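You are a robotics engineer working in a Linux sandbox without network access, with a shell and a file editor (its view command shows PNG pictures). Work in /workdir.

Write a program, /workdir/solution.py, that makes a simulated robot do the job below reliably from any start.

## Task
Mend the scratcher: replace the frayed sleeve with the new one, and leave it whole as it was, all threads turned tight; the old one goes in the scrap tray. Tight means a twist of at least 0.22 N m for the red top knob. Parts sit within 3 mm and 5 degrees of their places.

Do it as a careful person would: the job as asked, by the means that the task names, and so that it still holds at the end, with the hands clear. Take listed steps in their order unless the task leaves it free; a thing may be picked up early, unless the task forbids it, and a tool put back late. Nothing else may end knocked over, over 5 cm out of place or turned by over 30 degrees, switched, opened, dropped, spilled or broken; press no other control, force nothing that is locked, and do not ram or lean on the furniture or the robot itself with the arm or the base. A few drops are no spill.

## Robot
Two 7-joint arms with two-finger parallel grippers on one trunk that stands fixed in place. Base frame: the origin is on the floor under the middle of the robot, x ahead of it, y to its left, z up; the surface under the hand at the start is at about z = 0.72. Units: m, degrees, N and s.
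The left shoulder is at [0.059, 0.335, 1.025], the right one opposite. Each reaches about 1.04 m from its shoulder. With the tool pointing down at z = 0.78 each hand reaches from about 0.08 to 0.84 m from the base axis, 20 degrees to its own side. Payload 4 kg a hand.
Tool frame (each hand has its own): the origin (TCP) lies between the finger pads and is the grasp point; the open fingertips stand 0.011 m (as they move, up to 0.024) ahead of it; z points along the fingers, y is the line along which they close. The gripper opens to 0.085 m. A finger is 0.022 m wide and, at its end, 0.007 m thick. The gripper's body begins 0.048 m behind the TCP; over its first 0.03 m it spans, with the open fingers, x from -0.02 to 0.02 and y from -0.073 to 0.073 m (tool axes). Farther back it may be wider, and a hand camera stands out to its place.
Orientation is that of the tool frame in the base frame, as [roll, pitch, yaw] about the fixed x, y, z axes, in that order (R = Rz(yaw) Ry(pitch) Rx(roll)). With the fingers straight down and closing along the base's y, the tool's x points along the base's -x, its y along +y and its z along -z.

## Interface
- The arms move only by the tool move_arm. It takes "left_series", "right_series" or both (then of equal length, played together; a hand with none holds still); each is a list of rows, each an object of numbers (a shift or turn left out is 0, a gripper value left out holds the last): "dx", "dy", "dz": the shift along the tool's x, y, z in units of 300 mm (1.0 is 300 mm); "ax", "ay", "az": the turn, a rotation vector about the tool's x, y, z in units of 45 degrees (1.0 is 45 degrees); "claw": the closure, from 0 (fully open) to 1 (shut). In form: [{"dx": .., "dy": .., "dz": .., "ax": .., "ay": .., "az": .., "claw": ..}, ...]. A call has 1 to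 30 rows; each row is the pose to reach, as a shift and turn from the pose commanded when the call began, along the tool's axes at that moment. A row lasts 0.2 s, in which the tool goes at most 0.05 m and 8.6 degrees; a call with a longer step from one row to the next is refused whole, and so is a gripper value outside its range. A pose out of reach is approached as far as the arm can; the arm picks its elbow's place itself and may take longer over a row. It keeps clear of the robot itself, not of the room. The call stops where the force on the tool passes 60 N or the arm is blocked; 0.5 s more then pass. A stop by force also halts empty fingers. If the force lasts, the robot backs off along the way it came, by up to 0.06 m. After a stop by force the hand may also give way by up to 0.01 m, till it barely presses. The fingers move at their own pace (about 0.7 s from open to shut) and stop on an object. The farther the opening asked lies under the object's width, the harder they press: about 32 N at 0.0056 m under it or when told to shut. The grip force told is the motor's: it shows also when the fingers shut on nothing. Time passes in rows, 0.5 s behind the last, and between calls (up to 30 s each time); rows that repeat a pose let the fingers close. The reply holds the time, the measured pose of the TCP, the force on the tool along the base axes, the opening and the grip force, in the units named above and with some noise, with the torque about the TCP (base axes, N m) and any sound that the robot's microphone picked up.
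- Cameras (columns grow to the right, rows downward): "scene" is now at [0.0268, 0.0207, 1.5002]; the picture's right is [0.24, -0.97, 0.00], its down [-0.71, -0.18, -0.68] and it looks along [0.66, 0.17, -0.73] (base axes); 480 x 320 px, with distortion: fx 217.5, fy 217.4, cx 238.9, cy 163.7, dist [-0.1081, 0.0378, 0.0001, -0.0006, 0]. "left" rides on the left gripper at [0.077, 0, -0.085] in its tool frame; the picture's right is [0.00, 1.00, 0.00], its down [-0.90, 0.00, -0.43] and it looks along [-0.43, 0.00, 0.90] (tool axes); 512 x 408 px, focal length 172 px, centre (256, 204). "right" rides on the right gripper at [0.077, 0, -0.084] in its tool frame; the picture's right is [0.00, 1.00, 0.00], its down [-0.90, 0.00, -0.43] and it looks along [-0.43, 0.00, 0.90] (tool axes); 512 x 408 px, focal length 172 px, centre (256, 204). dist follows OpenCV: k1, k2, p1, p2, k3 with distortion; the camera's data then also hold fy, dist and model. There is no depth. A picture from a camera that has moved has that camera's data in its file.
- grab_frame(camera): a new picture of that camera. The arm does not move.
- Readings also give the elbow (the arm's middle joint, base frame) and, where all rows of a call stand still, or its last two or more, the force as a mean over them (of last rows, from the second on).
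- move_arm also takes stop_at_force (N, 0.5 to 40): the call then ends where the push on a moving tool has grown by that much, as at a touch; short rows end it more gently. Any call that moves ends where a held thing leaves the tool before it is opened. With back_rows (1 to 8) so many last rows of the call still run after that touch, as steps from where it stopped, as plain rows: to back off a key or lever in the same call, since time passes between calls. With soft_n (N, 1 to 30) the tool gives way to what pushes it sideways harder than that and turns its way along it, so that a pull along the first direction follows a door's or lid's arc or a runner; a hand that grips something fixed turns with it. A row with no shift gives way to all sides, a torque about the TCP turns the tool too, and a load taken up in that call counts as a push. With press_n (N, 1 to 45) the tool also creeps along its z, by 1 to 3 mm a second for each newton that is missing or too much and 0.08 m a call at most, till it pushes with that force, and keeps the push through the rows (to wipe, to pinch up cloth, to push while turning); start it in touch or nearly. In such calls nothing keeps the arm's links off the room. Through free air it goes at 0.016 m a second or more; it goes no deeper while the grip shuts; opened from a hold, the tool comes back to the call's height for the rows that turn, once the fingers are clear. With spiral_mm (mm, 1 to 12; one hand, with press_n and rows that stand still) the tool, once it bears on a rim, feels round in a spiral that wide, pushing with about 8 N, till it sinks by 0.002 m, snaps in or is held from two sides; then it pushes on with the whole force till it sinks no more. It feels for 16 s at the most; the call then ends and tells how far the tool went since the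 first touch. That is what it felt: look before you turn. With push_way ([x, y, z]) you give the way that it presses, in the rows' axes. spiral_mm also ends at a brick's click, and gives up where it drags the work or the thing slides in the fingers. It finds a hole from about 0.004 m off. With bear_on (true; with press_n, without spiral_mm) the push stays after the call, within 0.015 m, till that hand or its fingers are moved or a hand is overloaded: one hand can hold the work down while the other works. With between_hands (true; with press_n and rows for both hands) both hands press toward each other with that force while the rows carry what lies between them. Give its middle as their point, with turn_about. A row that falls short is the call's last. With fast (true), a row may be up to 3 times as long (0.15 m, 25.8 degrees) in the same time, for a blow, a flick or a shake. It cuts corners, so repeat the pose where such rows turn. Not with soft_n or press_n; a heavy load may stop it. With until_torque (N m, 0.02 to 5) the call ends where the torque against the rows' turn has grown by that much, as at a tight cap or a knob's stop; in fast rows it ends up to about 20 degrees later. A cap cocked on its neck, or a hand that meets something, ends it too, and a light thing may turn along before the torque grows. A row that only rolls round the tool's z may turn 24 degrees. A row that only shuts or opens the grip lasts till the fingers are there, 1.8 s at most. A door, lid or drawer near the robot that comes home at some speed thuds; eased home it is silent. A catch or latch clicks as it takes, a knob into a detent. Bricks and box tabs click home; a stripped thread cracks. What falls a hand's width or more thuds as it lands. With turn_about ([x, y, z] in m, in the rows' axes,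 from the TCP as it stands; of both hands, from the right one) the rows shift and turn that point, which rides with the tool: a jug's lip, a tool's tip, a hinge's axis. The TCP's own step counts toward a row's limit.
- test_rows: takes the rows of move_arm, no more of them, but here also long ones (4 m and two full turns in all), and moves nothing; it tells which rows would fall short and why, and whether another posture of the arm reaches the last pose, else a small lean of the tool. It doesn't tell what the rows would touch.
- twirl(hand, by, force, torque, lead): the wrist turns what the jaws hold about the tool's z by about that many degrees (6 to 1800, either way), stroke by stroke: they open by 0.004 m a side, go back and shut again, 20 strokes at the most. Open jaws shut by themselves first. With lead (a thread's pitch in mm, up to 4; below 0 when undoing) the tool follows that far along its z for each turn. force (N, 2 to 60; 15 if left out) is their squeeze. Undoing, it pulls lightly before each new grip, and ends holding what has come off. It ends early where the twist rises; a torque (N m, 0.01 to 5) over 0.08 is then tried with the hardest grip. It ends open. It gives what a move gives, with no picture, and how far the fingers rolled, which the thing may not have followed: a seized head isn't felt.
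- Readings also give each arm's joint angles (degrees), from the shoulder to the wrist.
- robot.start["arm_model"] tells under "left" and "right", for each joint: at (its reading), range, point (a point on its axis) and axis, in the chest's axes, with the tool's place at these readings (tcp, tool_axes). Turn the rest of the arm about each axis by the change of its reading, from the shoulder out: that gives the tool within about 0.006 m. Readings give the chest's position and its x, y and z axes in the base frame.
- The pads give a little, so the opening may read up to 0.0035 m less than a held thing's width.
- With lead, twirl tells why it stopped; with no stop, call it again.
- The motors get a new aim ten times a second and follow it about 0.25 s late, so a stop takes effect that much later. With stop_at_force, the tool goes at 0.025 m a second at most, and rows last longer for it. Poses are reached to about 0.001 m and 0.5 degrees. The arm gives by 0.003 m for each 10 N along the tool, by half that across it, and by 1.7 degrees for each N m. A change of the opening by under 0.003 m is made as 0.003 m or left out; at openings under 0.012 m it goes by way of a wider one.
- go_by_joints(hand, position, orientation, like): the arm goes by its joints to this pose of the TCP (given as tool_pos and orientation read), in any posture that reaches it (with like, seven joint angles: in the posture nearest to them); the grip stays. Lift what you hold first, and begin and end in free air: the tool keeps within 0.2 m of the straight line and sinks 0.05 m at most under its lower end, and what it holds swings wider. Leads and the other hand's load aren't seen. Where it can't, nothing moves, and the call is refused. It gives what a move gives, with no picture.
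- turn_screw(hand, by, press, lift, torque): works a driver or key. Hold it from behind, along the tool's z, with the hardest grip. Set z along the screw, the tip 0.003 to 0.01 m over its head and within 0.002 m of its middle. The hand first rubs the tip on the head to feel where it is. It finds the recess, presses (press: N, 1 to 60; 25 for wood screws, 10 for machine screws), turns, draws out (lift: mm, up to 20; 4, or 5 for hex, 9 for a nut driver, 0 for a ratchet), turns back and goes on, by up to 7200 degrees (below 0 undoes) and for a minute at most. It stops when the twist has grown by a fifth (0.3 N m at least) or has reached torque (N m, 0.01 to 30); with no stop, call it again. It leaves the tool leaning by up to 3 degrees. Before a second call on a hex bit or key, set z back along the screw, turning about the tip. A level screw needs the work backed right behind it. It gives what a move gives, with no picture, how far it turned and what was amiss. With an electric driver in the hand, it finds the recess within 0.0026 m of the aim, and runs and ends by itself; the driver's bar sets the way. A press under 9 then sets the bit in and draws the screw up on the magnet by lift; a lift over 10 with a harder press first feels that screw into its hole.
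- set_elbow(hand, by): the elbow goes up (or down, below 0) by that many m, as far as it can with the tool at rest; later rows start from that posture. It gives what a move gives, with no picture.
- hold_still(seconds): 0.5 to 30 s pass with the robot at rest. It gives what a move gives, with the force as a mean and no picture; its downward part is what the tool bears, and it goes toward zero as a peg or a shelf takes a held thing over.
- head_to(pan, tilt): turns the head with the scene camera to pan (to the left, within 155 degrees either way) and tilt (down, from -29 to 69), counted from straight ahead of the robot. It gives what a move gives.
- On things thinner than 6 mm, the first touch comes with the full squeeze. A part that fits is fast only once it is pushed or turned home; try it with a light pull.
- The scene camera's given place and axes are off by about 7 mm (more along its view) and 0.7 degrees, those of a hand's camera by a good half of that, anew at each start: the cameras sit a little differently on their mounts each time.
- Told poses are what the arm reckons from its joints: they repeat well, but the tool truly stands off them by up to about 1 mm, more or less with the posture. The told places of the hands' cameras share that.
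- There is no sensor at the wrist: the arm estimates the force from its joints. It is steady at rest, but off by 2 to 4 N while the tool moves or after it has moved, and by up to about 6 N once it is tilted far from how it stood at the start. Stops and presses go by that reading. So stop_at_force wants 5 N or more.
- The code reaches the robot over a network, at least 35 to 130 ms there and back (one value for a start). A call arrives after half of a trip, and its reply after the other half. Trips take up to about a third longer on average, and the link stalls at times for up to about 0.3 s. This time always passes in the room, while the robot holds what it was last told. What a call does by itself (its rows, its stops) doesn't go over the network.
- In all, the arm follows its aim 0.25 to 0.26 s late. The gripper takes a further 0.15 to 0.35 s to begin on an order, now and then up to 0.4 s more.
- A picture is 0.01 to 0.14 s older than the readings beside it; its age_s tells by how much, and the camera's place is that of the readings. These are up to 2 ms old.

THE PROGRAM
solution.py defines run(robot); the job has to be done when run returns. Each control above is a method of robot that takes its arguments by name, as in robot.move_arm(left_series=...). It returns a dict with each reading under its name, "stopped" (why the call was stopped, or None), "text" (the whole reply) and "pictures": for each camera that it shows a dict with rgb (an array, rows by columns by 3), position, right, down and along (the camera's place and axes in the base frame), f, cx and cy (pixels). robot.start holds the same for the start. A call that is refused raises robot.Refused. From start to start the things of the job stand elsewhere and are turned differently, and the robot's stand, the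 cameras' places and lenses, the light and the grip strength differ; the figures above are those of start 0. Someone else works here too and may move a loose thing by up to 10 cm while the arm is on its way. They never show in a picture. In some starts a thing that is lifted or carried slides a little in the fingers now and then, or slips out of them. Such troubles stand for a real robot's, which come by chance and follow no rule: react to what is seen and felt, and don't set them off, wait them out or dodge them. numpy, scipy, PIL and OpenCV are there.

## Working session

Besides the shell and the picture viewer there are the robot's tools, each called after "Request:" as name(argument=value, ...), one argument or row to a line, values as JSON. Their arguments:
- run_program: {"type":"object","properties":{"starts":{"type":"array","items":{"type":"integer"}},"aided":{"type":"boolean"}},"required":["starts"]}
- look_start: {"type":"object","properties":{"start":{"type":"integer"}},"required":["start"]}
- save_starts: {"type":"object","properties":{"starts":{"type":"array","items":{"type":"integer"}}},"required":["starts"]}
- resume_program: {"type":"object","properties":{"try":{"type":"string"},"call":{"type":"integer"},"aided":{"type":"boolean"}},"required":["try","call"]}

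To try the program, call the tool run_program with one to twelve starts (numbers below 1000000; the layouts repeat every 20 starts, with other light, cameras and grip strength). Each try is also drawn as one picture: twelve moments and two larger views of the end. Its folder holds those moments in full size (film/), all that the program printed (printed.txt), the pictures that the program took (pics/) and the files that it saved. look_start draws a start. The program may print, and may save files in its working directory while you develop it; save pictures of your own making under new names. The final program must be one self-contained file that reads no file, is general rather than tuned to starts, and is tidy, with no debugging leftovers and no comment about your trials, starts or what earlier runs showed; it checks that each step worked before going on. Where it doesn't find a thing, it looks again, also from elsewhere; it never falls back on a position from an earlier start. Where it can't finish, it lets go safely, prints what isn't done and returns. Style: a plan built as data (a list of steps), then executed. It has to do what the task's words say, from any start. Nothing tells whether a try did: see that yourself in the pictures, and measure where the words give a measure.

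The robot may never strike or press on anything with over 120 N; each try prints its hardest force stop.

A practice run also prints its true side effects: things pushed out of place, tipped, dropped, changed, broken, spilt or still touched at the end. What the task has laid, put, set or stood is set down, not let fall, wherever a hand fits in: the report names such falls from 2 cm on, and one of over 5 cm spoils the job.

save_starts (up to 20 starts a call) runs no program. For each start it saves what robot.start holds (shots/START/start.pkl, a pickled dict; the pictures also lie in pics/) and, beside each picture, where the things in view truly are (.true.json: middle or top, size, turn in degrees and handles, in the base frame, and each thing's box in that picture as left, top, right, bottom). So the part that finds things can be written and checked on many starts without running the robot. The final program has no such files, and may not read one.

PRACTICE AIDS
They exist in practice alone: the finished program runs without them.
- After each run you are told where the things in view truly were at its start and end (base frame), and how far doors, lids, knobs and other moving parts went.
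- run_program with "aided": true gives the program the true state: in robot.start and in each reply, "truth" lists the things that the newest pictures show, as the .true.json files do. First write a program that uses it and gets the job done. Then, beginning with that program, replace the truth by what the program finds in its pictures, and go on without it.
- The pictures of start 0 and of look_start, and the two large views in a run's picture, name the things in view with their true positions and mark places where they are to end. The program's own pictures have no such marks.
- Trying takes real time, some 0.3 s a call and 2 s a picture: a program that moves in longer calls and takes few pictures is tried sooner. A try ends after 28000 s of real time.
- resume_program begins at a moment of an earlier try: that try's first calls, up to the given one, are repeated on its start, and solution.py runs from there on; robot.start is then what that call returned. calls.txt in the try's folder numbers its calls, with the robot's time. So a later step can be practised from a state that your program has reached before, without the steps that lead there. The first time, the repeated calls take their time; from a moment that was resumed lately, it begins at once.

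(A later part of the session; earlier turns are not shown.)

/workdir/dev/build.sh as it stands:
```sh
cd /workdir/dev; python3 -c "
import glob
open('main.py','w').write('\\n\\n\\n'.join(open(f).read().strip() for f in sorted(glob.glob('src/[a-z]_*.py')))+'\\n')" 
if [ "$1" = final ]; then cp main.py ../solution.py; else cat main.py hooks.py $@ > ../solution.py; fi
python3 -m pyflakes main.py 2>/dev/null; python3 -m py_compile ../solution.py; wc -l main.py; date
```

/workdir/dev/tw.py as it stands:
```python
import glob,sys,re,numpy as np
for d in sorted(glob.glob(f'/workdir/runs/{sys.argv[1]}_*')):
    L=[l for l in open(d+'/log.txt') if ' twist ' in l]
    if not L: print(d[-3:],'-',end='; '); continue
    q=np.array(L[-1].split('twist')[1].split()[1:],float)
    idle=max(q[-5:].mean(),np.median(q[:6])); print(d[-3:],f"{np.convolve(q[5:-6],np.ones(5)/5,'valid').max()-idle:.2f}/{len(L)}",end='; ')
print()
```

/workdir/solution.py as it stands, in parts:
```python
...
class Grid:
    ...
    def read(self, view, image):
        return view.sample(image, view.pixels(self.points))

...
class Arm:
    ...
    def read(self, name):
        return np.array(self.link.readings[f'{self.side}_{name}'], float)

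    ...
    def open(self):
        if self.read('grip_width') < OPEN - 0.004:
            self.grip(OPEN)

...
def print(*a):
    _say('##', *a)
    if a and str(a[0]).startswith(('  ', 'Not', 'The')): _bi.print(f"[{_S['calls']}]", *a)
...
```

```bash
cd /workdir; python3 dev/tw.py 046; cat dev/src/b_vision.py
```

```text
101 0.49/1; 153 0.37/2; 200 0.42/1; 201 0.41/2; 202 0.42/1; 203 0.40/1; 204 0.45/1; 205 0.43/1; 206 0.60/1; 207 0.43/1; 208 0.49/1; 209 0.60/1; 
# ---------------------------------------------------------------- pictures

# Round the right half of the gripper in a hand camera's picture: columns from the middle, and rows.
GRIPPER = np.array([(0, 315), (55, 315), (55, 225), (85, 225), (120, 262), (185, 280), (256, 355), (256, 410)])


class View:
    """A picture and its camera's pose.

    `mount` corrects the camera: a shift, a turn, and how much its blur shrinks outlines.
    """

    def __init__(self, picture, mount=np.zeros(7)):
        told = np.array([picture['right'], picture['down'], picture['along']], float)
        self.picture, self.shrink = picture, mount[6]
        self.axes = Rotation.from_rotvec(mount[3:6]).as_matrix() @ told
        self.eye = np.array(picture['position'], float) + mount[:3] @ told
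        self.focal = np.array([picture['f'], picture.get('fy', picture['f'])], float)
        self.middle = np.array([picture['cx'], picture['cy']], float) - 0.5
        self.k1, self.k2 = picture.get('dist', (0.0, 0.0))[:2]

        rgb = picture['rgb'].astype(np.float32)
        red, green, blue = np.moveaxis(np.log(cv2.GaussianBlur(rgb, (0, 0), 0.7) + 12), -1, 0)
        self.tone = np.dstack([red - green, red - blue, green])  # redness, warmth, brightness
        self.wood = self._table_tone()
        mixed = rgb @ np.float32([[0.25, 1, 0], [0.25, -1, 1], [0.25, 0, -1]])
        self.mixed = cv2.GaussianBlur(mixed, (0, 0), 0.6) * np.float32(170 / np.exp(self.wood[2]))
        self.clear = self._unhidden()

    def _table_tone(self):
        """The tone of the wood: of all that lies about the table's middle it is the warmest."""
        tones = Grid(np.array([0.55, 0.0, TABLE]), 0.4, 0.01).read(self, self.tone).reshape(-1, 3)
        tones = tones[(tones[:, 2] > 2) & (tones[:, 0] < 0.65)]
        if len(tones) < 50:
            tones = self.tone.reshape(-1, 3)
        return np.median(tones[tones[:, 1] > np.percentile(tones[:, 1], 92) - 0.3], axis=0)

    def _unhidden(self):
        """Zero on the colourless gripper, which reaches into a hand camera's picture."""
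        gripper = np.zeros(self.tone.shape[:2], np.uint8)
        if not self.k1:
            cv2.fillPoly(gripper, [np.vstack([GRIPPER, GRIPPER[::-1] * [-1, 1]]) + [256, 0]], 1)
        gripper &= (self.colour('grey') > 0.5)
        return 1 - cv2.dilate(cv2.medianBlur(gripper, 5), np.ones((5, 5))).astype(np.float32)

    def _bend(self, flat):
        square = np.minimum(np.sum(flat ** 2, axis=-1, keepdims=True), 3.0)
        return 1 + self.k1 * square + self.k2 * square ** 2

    def pixels(self, points):
        seen = (points - self.eye) @ self.axes.T
        flat = seen[..., :2] / np.maximum(seen[..., 2:], 1e-3)
        return flat * self._bend(flat) * self.focal + self.middle

    def rays(self, pixels):
        flat = bent = (np.asarray(pixels, float) - self.middle) / self.focal
        for _ in range(8):
            flat = bent / self._bend(flat)
        return unit(np.concatenate([flat, np.ones_like(flat[..., :1])], axis=-1)) @ self.axes

    def on_level(self, point, z):
        """Where the ray through a point has this height."""
        ray = point - self.eye
        return self.eye + ray * (z - self.eye[2]) / ray[2]

    @staticmethod
    def sample(image, pixels, how=cv2.INTER_LINEAR):
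        grid = np.clip(pixels, -1e4, 1e4).astype(np.float32)
        return cv2.remap(image, grid if grid.ndim == 3 else grid[None], None, how).reshape(
            grid.shape[:-1] + image.shape[2:])

    def colour(self, name):
        """How well each pixel matches a colour, from 0 to 1, judged against the table's wood."""
        redness, warmth, light = np.moveaxis(self.tone - self.wood, -1, 0)
        margins = {
            'red': [redness - 0.42],
            'blue': [-warmth - self.wood[1] / 2 - 0.55, -redness - 0.3],
            'green': [-redness - 0.6, warmth - redness + 0.3],
            'grey': [-warmth - 0.29, self.tone[..., 1] + 0.35],
            'slate': [-warmth - 0.29, self.tone[..., 1] + 0.35, 0.33 - light],
            'wood': [0.35 - abs(redness), 0.5 - abs(warmth)],
            'brown': [0.3 - abs(redness), 0.55 - abs(warmth), -light - 0.3],
            'beige': [0.02 - redness, redness + 0.4, 0.45 - abs(warmth), light + 0.45],
        }[name]
        return np.clip(np.min(margins, axis=0) / 0.2 + 0.5, 0, 1).astype(np.float32)

    def rope(self, colour):
        """How much each pixel looks like rope of this colour, which is far rougher than wood."""
        light = self.tone[..., 2]
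        rough = cv2.medianBlur(cv2.GaussianBlur(abs(light - cv2.GaussianBlur(light, (0, 0), 1.2)), (0, 0), 1), 5)
        rough /= np.percentile(rough[self.colour('wood') > 0.9], 50)
        telling = {'blue': 1.0, 'brown': 0.35, 'beige': 0.0}[colour]  # how much the colour says by itself
        return np.clip((rough - 1.5) / 2, telling, 1) * cv2.GaussianBlur(self.colour(colour), (0, 0), 1)

    def trace(self, points, tangents):
        """An outline's pixels, and the directions along it and across it in the picture."""
        pixels = self.pixels(points)
        along = unit(self.pixels(points + 1e-4 * tangents) - pixels)
        return pixels, along, along[:, ::-1] * [1, -1]

    def strength(self, points, tangents, shifts):
        """For each shift of an outline: how well it lies on edges, from 0 to 1."""
        normal, pixels = self.trace(points, tangents)[2], self.pixels(points + shifts[:, None])
        slope = norm(self.sample(self.mixed, pixels + 0.7 * normal) - self.sample(self.mixed, pixels - 0.7 * normal))
        return np.mean(slope / (slope + 15), axis=1)

    def edges(self, points, tangents, reach):
        """For points of an outline: the nearby edge's pixel, its normal, and two flags."""
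        pixels, along, normal = self.trace(points, tangents)
        steps = np.arange(-round(2 * reach) - 2, round(2 * reach) + 3) / 2
        probes = pixels[:, None] + steps[:, None] * normal[:, None]
        profile = sum(self.sample(self.mixed, probes + side * along[:, None], cv2.INTER_CUBIC)
                      for side in (-1, 0, 1)) / 3
        slope = norm(profile[:, 2:] - profile[:, :-2])
        before, here, after = slope[:, :-2], slope[:, 1:-1], slope[:, 2:]
        peaks = here * (here > before) * (here >= after) * np.exp(-(steps[2:-2] / reach) ** 2)
        pick = np.arange(len(points)), peaks.argmax(axis=1)
        curve = np.minimum(before[pick] - 2 * here[pick] + after[pick], -1e-6)
        shift = steps[2:-2][pick[1]] + 0.25 * (before[pick] - after[pick]) / curve
        found = pixels + np.clip(shift, -reach, reach)[:, None] * normal
        visible = self.sample(self.clear, pixels) > 0.99
        return found, normal, visible, visible & (peaks[pick] > 4) & (self.sample(self.clear, found) > 0.99)


def anywhere(_points):
    return True


class Grid:
    """A square of cells on a horizontal plane, for looking at a picture as from above."""

    def __init__(self, middle, half, cell):
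        ticks = np.arange(-round(half / cell), round(half / cell) + 1) * cell
        self.cell = cell
        self.offsets = np.stack(np.meshgrid(ticks, ticks, [0.0], indexing='ij'), axis=-1)[:, :, 0]
        self.points = self.offsets + middle

    def read(self, view, image):
        return view.sample(image, view.pixels(self.points))

    def best(self, score, within, allowed=anywhere):
        """The highest score no farther than `within` from the middle, and its place."""
        score = np.where((norm(self.offsets) <= within) & allowed(self.points), score, -1.0)
        index = np.unravel_index(score.argmax(), score.shape)
        return score[index], self.points[index]


def correlate(image, kernel):
    return cv2.filter2D(image.astype(np.float32), -1, kernel.astype(np.float32),
                        borderType=cv2.BORDER_CONSTANT)


# ---------------------------------------------------------------- outlines and their fit

CIRCLE = np.arange(0.0, 360.0, 6.0)


def arc(radius, z, angles):
    return level(angles) * radius + z * UP, level(angles + 90)


def segment(start, end, count):
    return np.linspace(start, end, count), np.tile(unit(end - start), (count, 1))


def joined(pieces):
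    return [np.concatenate(column) for column in zip(*pieces)]


def plate_outline(eye):
    """The base plate's silhouette as seen from `eye`, in the plate's own axes."""
    pieces = []
    for side in (0, 90, 180, 270):
        facing = eye @ level(side) > PLATE_HALF
        middle = level(side) * (PLATE_HALF - 0.0005) + UP * (TABLE - PLATE_TOP + 0.001 if facing else -0.0005)
        half = level(side + 90) * (PLATE_HALF - 0.012)
        pieces.append(segment(middle - half, middle + half, 40))
    return joined(pieces)


def cylinder_outline(radius, bottom, top, eye):
    """The rims and sides that an upright cylinder shows to `eye`."""
    pieces = []
    spread = np.degrees(np.arccos(min(1.0, radius / max(norm(eye[:2]), 1e-6))))
    for z, facing in ((top, eye[2] > top), (bottom, eye[2] < bottom)):
        if facing:
            pieces.append(arc(radius, z, CIRCLE))
        elif spread > 10:
            pieces.append(arc(radius, z, heading_of(eye) + np.arange(4 - spread, spread, 6.0)))
    for side in (-spread, spread) if spread > 10 else ():
        foot = level(heading_of(eye) + side) * radius
        pieces.append(segment(foot + UP * bottom, foot + UP * top, int((top - bottom) * 150) + 3))
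    return pieces


def post_outline(eye):
    """The stud, and the rim of the post's end on which it stands."""
    rim = arc(POST_RADIUS, -BEVEL, heading_of(eye) + np.arange(-140, 141, 4.0))
    return joined(cylinder_outline(STUD_RADIUS, 0.0, STUD_TOP - POST_TOP - 0.001, eye) + [rim])


def part_outline(part, eye):
    """The edges that a part shows to `eye`, in the part's own axes."""
    if part.is_ball:
        sine = part.radius / norm(eye)
        facing = turn_between(UP, unit(eye))
        points, tangents = map(facing.apply, arc(part.radius * np.sqrt(1 - sine ** 2), part.radius * sine, CIRCLE))
        kept = points[:, 2] > -part.below
        return points[kept], tangents[kept]
    end = part.above - BEVEL
    pieces = cylinder_outline(part.radius, -end, end, eye)
    if abs(eye[2]) > part.above:
        pieces.append(arc(BORE, end * np.sign(eye[2]), CIRCLE[::2]))
    if part.is_thin and eye[2] > norm(eye[:2]):  # its sharp bevel shows, and its bore's lower end
        pieces += [arc(part.radius - 0.0017, part.above, heading_of(eye) + np.arange(-72, 73, 6.0)),
                   arc(BORE, -end, heading_of(-eye) + np.arange(-60, 61, 10.0))]
    return joined(pieces)


def fit_outline(view, outline, centre, turn, spread, reaches, frame=Rotation.identity()):
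    """Move an outline onto the picture's edges.

    `spread` tells how unsure the three shifts and three turns are, in the axes of `frame`. Returns
    the centre, the rotation and the share of the visible outline that lies on an edge.
    """
    spread = np.array(spread, float) * np.repeat([1, np.pi / 180], 3)

    def pose(x):
        shift, twist = frame.apply((x * spread).reshape(2, 3))
        return centre + shift, Rotation.from_rotvec(twist) * turn

    def misses(x):
        middle, rotation = pose(x)
        return np.sum((view.pixels(middle + rotation.apply(points[good])) - found[good]) * normal[good], axis=1)

    x = np.zeros(6)
    blur = 0.6 + 0.0004 * view.focal[0] / norm(centre - view.eye)  # pixels by which a right edge may be off
    for reach in blur * np.array(reaches):
        middle, rotation = pose(x)
        points, tangents = outline(rotation.inv().apply(view.eye - middle))
        found, normal, visible, good = view.edges(middle + rotation.apply(points), rotation.apply(tangents), reach)
        if good.sum() < 15:
            return centre, turn, 0.0
        for _ in range(3):
            weight = 1 / np.sqrt(1 + (misses(x) / (0.2 * reach)) ** 2)
            x = least_squares(lambda y: np.concatenate([weight * misses(y), y]), x, method='lm').x
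    return (*pose(x), np.sum(abs(misses(x)) < blur) / max(visible.sum(), 0.4 * len(points)))


def fit_part(view, part, centre, axis, spread, reaches=(4, 3, 2, 2), frame=Rotation.identity()):
    centre, turn, share = fit_outline(view, lambda eye: part_outline(part, eye), centre,
                                      turn_between(UP, axis), spread, reaches, frame)
    return centre, turn.apply(UP), share


# ---------------------------------------------------------------- finding things

def find_slab(view, colour, half, middle, within):
    """The rectangle of this colour that stands out most from the table: score, centre and heading."""
    margin = 1.42 * max(half) + 0.025
    grid = Grid(middle, within + margin, 0.005)
    clear = grid.read(view, view.clear)
    contrast = grid.read(view, view.colour(colour)) * clear + 0.5 * (1 - clear)
    cells = Grid(np.zeros(3), margin, grid.cell).offsets
    matches = []
    for heading in np.arange(0, 90, 5.0) if half[0] == half[1] else np.arange(0, 180, 10.0):
        outside = np.maximum(abs(cells @ level(heading)) - half[0], abs(cells @ level(heading + 90)) - half[1])
        inner, outer = (outside < 0) & (outside > -0.02), (outside > 0) & (outside < 0.02)
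        score = correlate(contrast, inner / inner.sum() - outer / outer.sum())
        matches.append((*grid.best(score, within), heading))
    return max(matches, key=lambda match: match[0])


def find_plate(view, near, within):
    """The centre of the base plate's top, where the post stands, and the plate's heading."""
    score, centre, heading = find_slab(view, 'slate', (PLATE_HALF, PLATE_HALF),
                                       at_height(near, PLATE_TOP - 0.008), within)
    centre, turn, share = fit_outline(view, plate_outline, at_height(centre, PLATE_TOP),
                                      Rotation.from_euler('z', heading, degrees=True),
                                      (0.02, 0.02, 0.005, 0, 0, 8), (8, 5, 3, 2))
    centre = view.on_level(centre, PLATE_TOP)  # the height was left free to take up errors of scale
    return (centre, heading_of(turn.apply([1.0, 0, 0]))) if score > 0.3 and share > 0.33 else None


def find_tray(view, near, within):
    """The centre of the scrap tray's floor, and the tray's heading."""
    score, centre, heading = find_slab(view, 'green', TRAY_HALF, at_height(near, (TABLE + TRAY_RIM) / 2), within)
    return (at_height(centre, TRAY_FLOOR), heading) if score > 0.35 else None


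def red_outlines(view):
    """The rays along the outline of each red patch."""
    red = (view.colour('red') > 0.5).astype(np.uint8)
    contours = cv2.findContours(red, cv2.RETR_EXTERNAL, cv2.CHAIN_APPROX_NONE)[0]
    return [view.rays(contour[:, 0]) for contour in contours if cv2.contourArea(contour) > 60]


def find_ball(view, knob, near, within, allowed=anywhere):
    """The red ball nearest to a place, ranged by the size of its outline."""
    balls = []
    for rays in red_outlines(view):
        weight = np.ones(len(rays))
        for _ in range(10):  # the rays that graze a ball form a cone; cuts lie inside it
            cone = np.linalg.lstsq(rays * weight[:, None], weight, rcond=None)[0]
            opening = np.arccos(min(0.999999, 1 / norm(cone)))
            inside = (opening - np.arccos(np.clip(rays @ unit(cone), -1, 1))) / opening
            weight = 1 / (1 + (np.maximum(inside, 0) / 0.03) ** 2)
        centre = view.eye + unit(cone) * knob.radius / np.sin(opening + 0.3 / view.focal[0])
        if norm(centre - near) > within + 0.15 * norm(centre - view.eye):
            continue
        centre, _, share = fit_part(view, knob, centre, unit(view.eye - centre), (0.02, 0.02, 0.02, 0, 0, 0))
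        centre = centre + (centre - view.eye) * view.shrink * norm(centre - view.eye)
        if share > 0.45 and allowed(centre):
            balls.append(Sighting(centre, knob.axis, share))
    return min(balls, key=lambda ball: norm(ball.centre - near), default=None)


def knob_pose(views, knob, near):
    """Centre and axis of a toppled knob, from how its flat cuts its outline and where its hole shows."""
    seen = [(view, ball.centre) for view in views for ball in [find_ball(view, knob, near, 0.025)] if ball]
    if len(seen) < 2:
        return None
    across = [np.eye(3) - np.outer(*[unit(centre - view.eye)] * 2) * 0.98 for view, centre in seen]
    centre = np.linalg.solve(sum(across), sum(flat @ each for flat, (_, each) in zip(across, seen)))
    heights = np.linspace(0.62, -1, 1500)  # from a smaller lean it would fall back on its flat
    axes = level(137.5 * np.arange(1500)) * np.sqrt(1 - heights ** 2)[:, None] + heights[:, None] * UP
    cost, around = np.zeros(len(axes)), level(np.arange(0, 360, 10.0))
    for view, _ in seen:
        sight, distance = unit(centre - view.eye), norm(centre - view.eye)
        sine = knob.radius / distance
        normals = turn_between(UP, sight).apply(around * np.sqrt(1 - sine ** 2) - UP * sine)
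        rays = min(red_outlines(view), key=lambda each: norm(unit(each.mean(axis=0)) - sight))
        cut = -np.max(rays @ normals.T, axis=0) * distance
        outward = -axes @ normals.T
        rim = knob.below * outward + FLAT_RADIUS * np.sqrt(np.maximum(1 - outward ** 2, 0))
        expected = np.where(outward > knob.below / knob.radius, knob.radius - rim, 0)
        visible = view.sample(view.clear, view.pixels(centre + normals * knob.radius)) > 0.99
        misses, sway = (cut - expected)[:, visible], (around + UP)[visible]
        misses -= misses @ sway @ np.linalg.pinv(sway)  # less what a slightly wrong centre explains
        cost += np.sum(np.log1p((misses * view.focal[0] / distance / 0.7) ** 2), axis=1) / len(around)
        red = view.sample(view.tone[..., 0] + view.tone[..., 2], view.pixels(centre - axes * knob.below))
        dark = np.clip((np.median(red) - red - 0.25) / 0.5, 0, 1)
        cost += (0.35 - dark) * np.clip(axes @ sight - 0.3, 0, 0.3)
    return Sighting(centre, axes[cost.argmin()], -cost.min() / len(seen))


def edge_directions(view, grid):
    """Edge directions on the grid as complex numbers of doubled angle, up to 1 in size."""
    image = grid.read(view, view.mixed)
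    along_x, along_y = np.gradient(cv2.GaussianBlur(image, (0, 0), 0.6), axis=(0, 1))
    doubled = np.sum((along_x + 1j * along_y) ** 2, axis=-1)
    return doubled / (abs(doubled) + 12) * grid.read(view, view.clear)


def find_standing(view, part, near, within, allowed=anywhere):
    """A sleeve or collar that stands upright at the height of `near`, by the rings of its top."""
    distance = norm(view.eye - near - UP * part.above)
    grid = Grid(near + UP * part.above, within + 0.04, np.clip(distance / 180, 0.001, 0.0022))
    directions = edge_directions(view, grid)
    cells = Grid(np.zeros(3), 0.035, grid.cell).offsets
    radius, radial = norm(cells), np.exp(2j * np.arctan2(cells[..., 1], cells[..., 0]))
    bands = [np.exp(-((radius - size) / (0.8 * grid.cell)) ** 2) for size in (part.radius, BORE)]
    kernel = radial * sum(band / band.sum() for band in bands) / 2
    rings = correlate(directions.real, kernel.real) + correlate(directions.imag, kernel.imag)
    face = (radius > BORE + 0.003) & (radius < part.radius - 0.003)
    colour = correlate(grid.read(view, view.colour('blue' if part.colour == 'blue' else 'wood')), face / face.sum())
    score, top = grid.best(rings * np.minimum(1, 2 * colour), within, allowed)
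    centre, _, share = fit_part(view, part, top - UP * part.above, UP, (0.004, 0.004, 0.0003, 0, 0, 0), (3, 2, 2))
    least = 0.11 if part.place == 'post' and not part.is_thin else 0.2  # the post hides much of a sleeve's top
    return Sighting(centre, UP, score * share) if score * share > least else None


def fit_leaning(view, part, flat):
    """A thin part that was seen as if it lay flat: does it, or does something prop it up?"""
    shifts, matches = Grid(np.zeros(3), 0.006, 0.001).offsets.reshape(-1, 3), []
    ground = flat[2] - part.below
    for axis in [UP, *(unit(UP + slope * downhill) for slope in (0.45, 0.65, 1) for downhill in level(CIRCLE[::3]))]:
        top = view.on_level(flat + UP * part.above, ground + part.depth(axis) + part.above * axis[2])
        centre, turn = top - axis * part.above, turn_between(UP, axis)
        points, tangents = map(turn.apply, part_outline(part, turn.inv().apply(view.eye - centre)))
        match = view.strength(centre + points, tangents, shifts)
        matches.append(Sighting(centre + shifts[match.argmax()], axis, match.max()))
    return best_of(matches)


def find_held(view, part, centre, axis, tool):
    """A sleeve or collar between the pads, where it can only slide and pivot."""
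    shifts = tool.apply(Grid(np.zeros(3), 0.016, 0.0008).offsets.reshape(-1, 3)[:, [0, 2, 1]])
    matches = []
    for pivot in np.arange(-24, 25, 2.0):
        turn = Rotation.from_rotvec(tool.apply([0, pivot, 0]), degrees=True) * turn_between(UP, axis)
        points, tangents = map(turn.apply, part_outline(part, turn.inv().apply(view.eye - centre)))
        strength = view.strength(centre + points, tangents, shifts) - 3 * norm(shifts) - 0.002 * abs(pivot)
        matches.append((strength.max(), centre + shifts[strength.argmax()], turn.apply(UP)))
    _, centre, axis = max(matches, key=lambda match: match[0])
    found = Sighting(*fit_part(view, part, centre, axis, (0.002, 0.001, 0.002, 0.5, 2, 0.5), (1.5, 1.5), tool))
    return found if found.score > 0.5 else None


def find_stud(view, near):
    """The middle of the post's upper end."""
    near, shifts = at_height(near, POST_TOP), Grid(np.zeros(3), 0.009, 0.0005).offsets.reshape(-1, 3)
    points, tangents = post_outline(view.eye - near)
    centre = near + shifts[view.strength(near + points, tangents, shifts).argmax()]
    centre, _, share = fit_outline(view, post_outline, centre, Rotation.identity(), (0.001, 0.001, 0, 0, 0, 0), (1.5,))
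    return Sighting(centre, UP, share) if share > 0.5 else None


def fit_lying(view, part, rope, near):
    """The pose of a lying sleeve whose middle is within about 0.02 m of a place."""
    shifts, matches = Grid(np.zeros(3), 0.022, 0.002).offsets.reshape(-1, 3), []
    for axis in level(np.arange(0, 180, 6.0)):
        turn = turn_between(UP, axis)
        points, tangents = map(turn.apply, part_outline(part, turn.inv().apply(view.eye - near)))
        inner, edge, outer = (view.sample(rope, view.pixels(near + scale * points + shifts[:, None])).mean(axis=1)
                              for scale in (0.5, 0.85, 1.3))
        filled = np.maximum(np.minimum(inner, edge) - outer / 2, 0)
        match = view.strength(near + points, tangents, shifts) * np.sqrt(filled)
        matches.append(Sighting(near + shifts[match.argmax()], axis, match.max()))
    best = best_of(matches)
    centre, axis, share = fit_part(view, part, best.centre, best.axis, (0.002, 0.002, 0.001, 1, 1, 3), (2, 1.5))
    return Sighting(centre, axis, best.score) if best.score > 0.3 and share > 0.35 else None


def find_lying(view, part, near, within, allowed=anywhere):
    """A sleeve that lies on its side with its axis at about the height of `near`."""
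    rope, grid = view.rope(part.colour), Grid(near, within + 0.03, 0.004)
    disc = norm(Grid(np.zeros(3), 0.024, grid.cell).offsets) < 0.025
    patches, found = correlate(grid.read(view, rope), disc / disc.sum()), []
    for _ in range(3):
        score, centre = grid.best(patches, within, allowed)
        if score > 0.35:
            found.append(fit_lying(view, part, rope, centre))
            patches[norm(grid.points - centre) < 0.05] = 0
    return best_of(found)


def fit_mount(sightings, height):
    """A hand camera's corrections from (view, centre of the ball as seen) pairs.

    Also returns the ball's centre, and the worst disagreement that is left among the views.
    """
    def misses(x):
        rows = []
        for view, seen in sightings:
            local = view.axes @ (seen - view.eye)
            miss = Rotation.from_rotvec(x[3:6]).apply(view.axes @ (x[7:] - view.eye) - x[:3])
            miss -= local * (1 + x[6] * norm(local))
            rows.append(miss - 0.6 * (miss @ unit(local)) * unit(local))  # the range counts for less
        return np.array(rows)

    def costs(x):
        return np.concatenate([misses(x).ravel() / 0.0004, x[:3] / 0.004, x[3:6] / 0.007,
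                               [x[6] / 0.15, (x[9] - height) / 0.0007]])

    x = least_squares(costs, np.concatenate([np.zeros(7), sightings[0][1]]), method='lm').x
    return x[:7], x[7:], norm(misses(x)).max()
```

```bash
cd /workdir; cat dev/src/d_scene.py
```

```text
# ---------------------------------------------------------------- the scene

def box_gap(points, centre, heading, half):
    """Horizontal distance from points to a rectangle."""
    offsets = (points - centre) @ np.array([level(heading), level(heading + 90)]).T
    return norm(np.maximum(abs(offsets) - half, 0))


def apart(points, point):
    """Horizontal distance."""
    return norm((points - point)[..., :2])


def grasp(part, centre, heading, tilt):
    """The tool's pose on a part that stands upright at `centre`."""
    rotation = attitude(heading, tilt)
    if part.is_ball:
        return centre - rotation.apply(UP * (0.012 if tilt else 0.008)), rotation
    if part.is_thin:  # the fingertips' lower corners come down almost to its underside
        sine, cosine = np.sin(np.radians(tilt)), np.cos(np.radians(tilt))
        return centre + UP * (0.019 * cosine + 0.011 * abs(sine) - 0.0045) - level(heading) * 0.008 * sine, rotation
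    return centre + UP * 0.015, rotation


def way_in(position, rotation):
    """The poses from which a grasp is looked at: from high up, from just over the part, and from close by."""
    ahead = rotation.apply(UP) * [1, 1, 0]
    near = position - ahead * 0.075 + UP * (0.042 - 0.03 * norm(ahead))
    top = max(HIGH - 0.02 - near[2], 0)
    return [(near + (UP - 0.35 * ahead) * rise, rotation) for rise in (top, min(top, 0.07), 0)]


def settling(part, axis_in_tool):
    """The tilt at which to set a part down so that it stands, or at least lies nearer to that.

    Returns the number of regrasps that will still be needed, with a fraction for the strain.
    The knob stays put not only on its flat, but also leaning by 60, 120 or 150 degrees.
    """
    tilts = np.arange(-25, 64 if part.is_ball else 71, 1.0)
    axes = attitude(0, tilts).apply(axis_in_tool)
    leans = np.degrees(np.arccos(np.clip(axes[:, 2], -1, 1)))
    if part.is_ball:
        rests = [(0, 0, 22), (1, 60, 7), (2, 120, 7), (2.5, 150, 7), (3, 180, 10)]
    else:
        rests = [(0, 0, 20), (1, 90, 5)]
    costs = np.min([np.where(abs(leans - lean) < slack, steps, 9) + abs(leans - lean) / 100
                    for steps, lean, slack in rests], axis=0)
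    return costs.min(), tilts[costs.argmin()]


class Scene:
    """Where the things are, and where there is room."""

    def __init__(self, arms):
        self.arms = arms
        self.parts = make_parts()
        self.post = self.plate_heading = self.tray = self.tray_heading = None
        self.map = self.free = self.inland = self.clutter = None

    def move_post(self, post, heading=None):
        self.post = at_height(post, PLATE_TOP)
        self.plate_heading = self.plate_heading if heading is None else heading
        for part in self.parts.values():
            if part.place == 'post':
                part.centre = at_height(post, part.seat if part.centre is None else part.centre[2])

    def seat(self, part):
        return at_height(self.post, part.seat)

    def loose(self, but):
        return [part for part in self.parts.values() if part is not but and part.place in ('table', 'tray')]

    def plate_gap(self, points):
        return box_gap(points, self.post, self.plate_heading, PLATE_HALF)

    def tray_gap(self, points):
        return box_gap(points, self.tray, self.tray_heading, TRAY_HALF)

    def ground(self, point):
        """The height of what lies under a point."""
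        return PLATE_TOP if self.plate_gap(point) == 0 else TRAY_FLOOR if self.tray_gap(point) == 0 else TABLE

    def draw_map(self, view):
        """Map the distance to anything but bare table, to the table's edge and to tall clutter."""
        grid = self.map = Grid(np.array([0.55, 0.0, TABLE]), 0.85, 0.01)

        def distances(mask):
            return cv2.distanceTransform(mask.astype(np.uint8), cv2.DIST_L2, 5) * grid.cell

        def opened(mask):
            return cv2.morphologyEx(cv2.medianBlur(mask.astype(np.uint8), 3), cv2.MORPH_OPEN, np.ones((3, 3)))

        redness, warmth, light = np.moveaxis(grid.read(view, view.tone) - view.wood, -1, 0)
        labels = cv2.connectedComponents(opened((abs(redness) < 0.2) & (abs(warmth) < 0.24) & (light > -0.7)),
                                         connectivity=4)[1]
        table = labels == np.bincount(labels[(apart(grid.points, self.post) < 0.25) & (labels > 0)]).argmax()
        hull = cv2.convexHull(cv2.findNonZero(table.astype(np.uint8)))
        self.free = distances(table)
        self.inland = distances(cv2.fillConvexPoly(np.zeros(table.shape, np.uint8), hull, 1))
        pale = (warmth < -0.35) & (light > -0.1) & (redness > -0.5)
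        self.clutter = distances(1 - opened(pale & (self.inland > 0.02) & (self.plate_gap(grid.points) > 0.03)))

    def block(self, point):
        """Note that something is in the way at a place."""
        self.free = np.minimum(self.free, np.maximum(apart(self.map.points, point) - 0.04, 0))

    def on_map(self, values, points):
        cells = np.round((points - self.map.points[0, 0])[..., :2] / self.map.cell).astype(int)
        return values[tuple(np.moveaxis(np.clip(cells, 0, len(values) - 1), -1, 0))]

    def room(self, poses, part, spheres=HAND, berth=0.0):
        """The least gap between the hand in these poses and all things but `part`.

        The post and what is on it count as wider by `berth`, or not at all if that is None.
        """
        points = np.concatenate([position + rotation.apply(spheres[:, :3]) for position, rotation in poses])
        things = [(self.plate_gap(points), PLATE_TOP),
                  (self.on_map(self.clutter, points) + 0.2 * (points[:, 2] - TABLE), CLUTTER_TOP)]
        if part.centre is None or part.place == 'hand' or self.tray_gap(part.centre) > 0:
            things.append((self.tray_gap(points), TRAY_RIM))
        for other in self.loose(part):
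            top = other.centre[2] + max(other.above if other.stands else 0, other.depth(other.axis))
            if other.stands or other.is_ball or other.is_thin:
                things.append((apart(points, other.centre) - other.radius - 0.003, top))
            else:
                half = other.above + 0.003, other.radius + 0.003
                things.append((box_gap(points, other.centre, heading_of(other.axis), half), top))
        if berth is not None:
            stack = [other.centre[2] + other.above for other in self.parts.values() if other.place == 'post']
            things += [(apart(points, self.post) - POST_RADIUS - berth, STUD_TOP),
                       (apart(points, self.post) - 0.031, max(stack, default=PLATE_TOP))]
        gaps = [np.hypot(np.maximum(gap, 0), np.maximum(points[:, 2] - top, 0)) for gap, top in things]
        return np.min(np.array(gaps) - np.tile(spheres[:, 3], len(poses)))

    def tilt_for(self, arm, part):
        """The knob is held from straight above if the arm gets there, else from aslant."""
        if not part.is_ball:
            return SIDE_TILT
        return 0.0 if arm.reaches(at_height(self.post, HIGH - 0.015), attitude(0, 0)) else SLANT

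    def approach(self, arm, part, centre, tilt=None):
        """The heading from which the hand best gets at a place, and the room that it has there."""
        tilt = self.tilt_for(arm, part) if tilt is None else tilt
        berth = None if apart(centre, self.post) < 0.02 else 0.0
        choices = []
        for change in (0, 15, -15, 30, -30, 45, -45, 60, -60, 75, -75, -90, -105):
            swing = arm.easy_swing(centre) + change
            pose = grasp(part, centre, arm.heading(centre, swing), tilt)
            poses = [pose, *way_in(*pose), (at_height(pose[0], HIGH - 0.02), pose[1])]
            if arm.swings(swing, max(tilt, 10)) and all(arm.reaches(*each) for each in poses):
                room = self.room(poses, part, berth=berth)
                choices.append((min(room, 0.015) - abs(change) * 5e-5, arm.heading(centre, swing), room))
                if room > 0.015:
                    break
        return max(choices)[1:] if choices else (None, -1.0)

    def heading_for(self, arm, part, centre, tilt=None):
        heading, _ = self.approach(arm, part, centre, tilt)
        if heading is None:
            raise Trouble(f'the {arm.side} arm cannot get the {part.name} at {np.round(centre, 2)}')
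        return heading

    def best_arm(self, part, places, arms):
        """Of these arms the one that gets at all the places best, or None."""
        merits = []
        for arm in arms:
            room = min(self.approach(arm, part, place)[1] for place in places)
            if room > (0.002 if part.place == 'table' else -0.5):
                far = max(arm.distance(place) for place in places)
                merits.append((20 * min(room, 0.01) - far + 0.03 * (not arm.resting), arm))
        return max(merits, key=lambda merit: merit[0])[1] if merits else None

    def holds(self, part, heading, tilt):
        """Where a hand so turned can take a part, best first: the TCP, and the axis of the end held."""
        if part.is_thin:
            flat = at_height(part.centre, self.ground(part.centre) + part.below)
            downhill = unit(at_height(part.axis, 0))
            return [(grasp(part, flat + downhill * shift, heading, tilt)[0], part.axis) for shift in (0, 0.005, 0.01)]
        if part.is_ball or part.stands:
            return [(grasp(part, part.centre, heading, tilt)[0], part.axis)]
        return [(part.centre + axis * along - attitude(heading, tilt).apply(UP * short), axis)
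                for along, short in ((0.012, 0.006), (0.012, 0.014), (0.028, 0.014))
                for axis in (part.axis, -part.axis) if tilt < 40 or axis @ level(heading) < 0]

    def ways_to_right(self, arm, part):
        """Grasps on a fallen or awkwardly placed part, as (cost, offset from its centre, rotation, axis)."""
        fingers = narrowed(part.opening)
        for heading in heading_of(part.axis) + np.arange(0, 360, 15 if part.is_ball or part.stands else 180):
            for tilt in (-25, -15, -5, 5, 20, 35, 50, 62):
                rotation = attitude(heading, tilt)
                for rank, (position, axis) in enumerate(self.holds(part, heading, tilt)):
                    poses = [(position + UP * rise, rotation) for rise in (0, 0.025, 0.05, 0.1, 0.16, 0.21)]
                    swing = arm.swing(*poses[0])
                    if not arm.swings(swing, tilt) or not all(arm.reaches(*pose) for pose in poses):
                        continue
                    room = min(self.room(poses[:2], part, fingers), self.room(poses[2:], part))
                    if room > -0.015:
                        cramped = 150 * max(0.004 - room, 0) - 25 * min(room, 0.015)
                        strain = abs(swing - 30) / 1500 + 0.3 * arm.distance(part.centre) + 0.05 * rank
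                        regrasps = settling(part, rotation.inv().apply(axis))[0]
                        yield regrasps + cramped + strain, position - part.centre, rotation, axis

    def corridors(self, part):
        """Where the hands will have to be, low down, for the steps with the other parts."""
        bottom = self.parts['new']
        wanted = [(arm, bottom, self.seat(bottom)) for arm in self.arms]
        wanted.append((self.arms[0], bottom, self.tray + UP * bottom.below))
        wanted += [(min(self.arms, key=lambda arm: arm.distance(other.centre)), other, other.centre)
                   for other in self.loose(part) if other.place == 'table']
        points = [self.post[None]]
        for arm, other, centre in wanted:
            heading, _ = self.approach(arm, other, centre)
            if heading is not None:
                pose = grasp(other, centre, heading, self.tilt_for(arm, other))
                points += [position + rotation.apply(HAND[:, :3]) for position, rotation in (pose, way_in(*pose)[-1])]
        points = np.concatenate(points)
        return points[points[:, 2] - 0.06 < TABLE + part.below + part.above]

    def free_spot(self, arm, near, taker=None):
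        """A clear place for the held part, well in from the table's edges and out of the hands' way."""
        part, taker, tilt = arm.load, taker or arm, settling(arm.load, arm.load_axis)[1]
        spots = self.map.points[::2, ::2].reshape(-1, 3)
        gap = np.min([self.on_map(self.free, spots), self.plate_gap(spots), self.tray_gap(spots)]
                     + [apart(spots, other.centre) - 0.05 for other in self.loose(part)], axis=0)
        spots, gap = spots[gap > 0.06], gap[gap > 0.06]
        cost = apart(spots, near) - 1.5 * np.minimum(gap, 0.09) - np.minimum(self.on_map(self.inland, spots), 0.27)
        for each in (arm, taker):
            far = apart(spots, each.shoulder)
            cost += 0.4 * np.maximum(far - 0.55, 0) + np.maximum(0.33 - far, 0)
        cost += 0.15 * (apart(spots[:, None], self.corridors(part)).min(axis=1) < 0.085)
        best = 0.0, None
        for centre in spots[np.argsort(cost)[:200]] + UP * part.below:
            room = min(self.approach(arm, part, centre, tilt)[1], self.approach(taker, part, centre)[1])
            if room > best[0]:
                best = room, centre
            if room > 0.014:
                break
        if best[1] is None:
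            raise Trouble(f'there is no free place for the {part.name}')
        return best[1]

    def carrying_heights(self, arm, poses, berth):
        """For each pose the lowest height of the TCP at which hand and load clear the things."""
        part = arm.load
        spheres = np.vstack([HAND, [*arm.load_centre, np.hypot(part.radius, part.below)]])
        heights = []
        for position, rotation in poses:
            hang = part.depth(rotation.apply(arm.load_axis)) - rotation.apply(arm.load_centre)[2]
            top = STUD_TOP + 0.012 + hang
            clear = (z for z in np.arange(TRAY_RIM + 0.012 + hang, top, 0.03)
                     if self.room([(at_height(position, z), rotation)], part, spheres, berth) > 0.012)
            heights.append(next(clear, top))
        return heights
```

```bash
cd /workdir; sh dev/build.sh final; awk 'length>120' solution.py | wc -l; grep -n "open(\|pickle\|truth\|import " solution.py | grep -v "arm.open\|def open\|\.open()"; md5sum solution.py; python3 - <<'EOF'
import ast,re
src=open('/workdir/solution.py').read()
t=ast.parse(src)
names=set()
for n in ast.walk(t):
    if isinstance(n,(ast.FunctionDef,ast.ClassDef)): names.add(n.name)
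for n in t.body:
    if isinstance(n,ast.Assign):
        for x in ast.walk(n.targets[0]):
            if isinstance(x,ast.Name): names.add(x.id)
for n in sorted(names):
    if len(re.findall(r'\b'+n+r'\b',src))<2: print('unused',n)
EOF
```

```text
1806 main.py
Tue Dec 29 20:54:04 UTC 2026
0
7:from dataclasses import dataclass, field
8:from itertools import combinations
10:import cv2
11:import numpy as np
12:from scipy.optimize import least_squares
13:from scipy.spatial.transform import Rotation
7f2bdacfbd5386d3e36aab8fa7dae33d  solution.py
```

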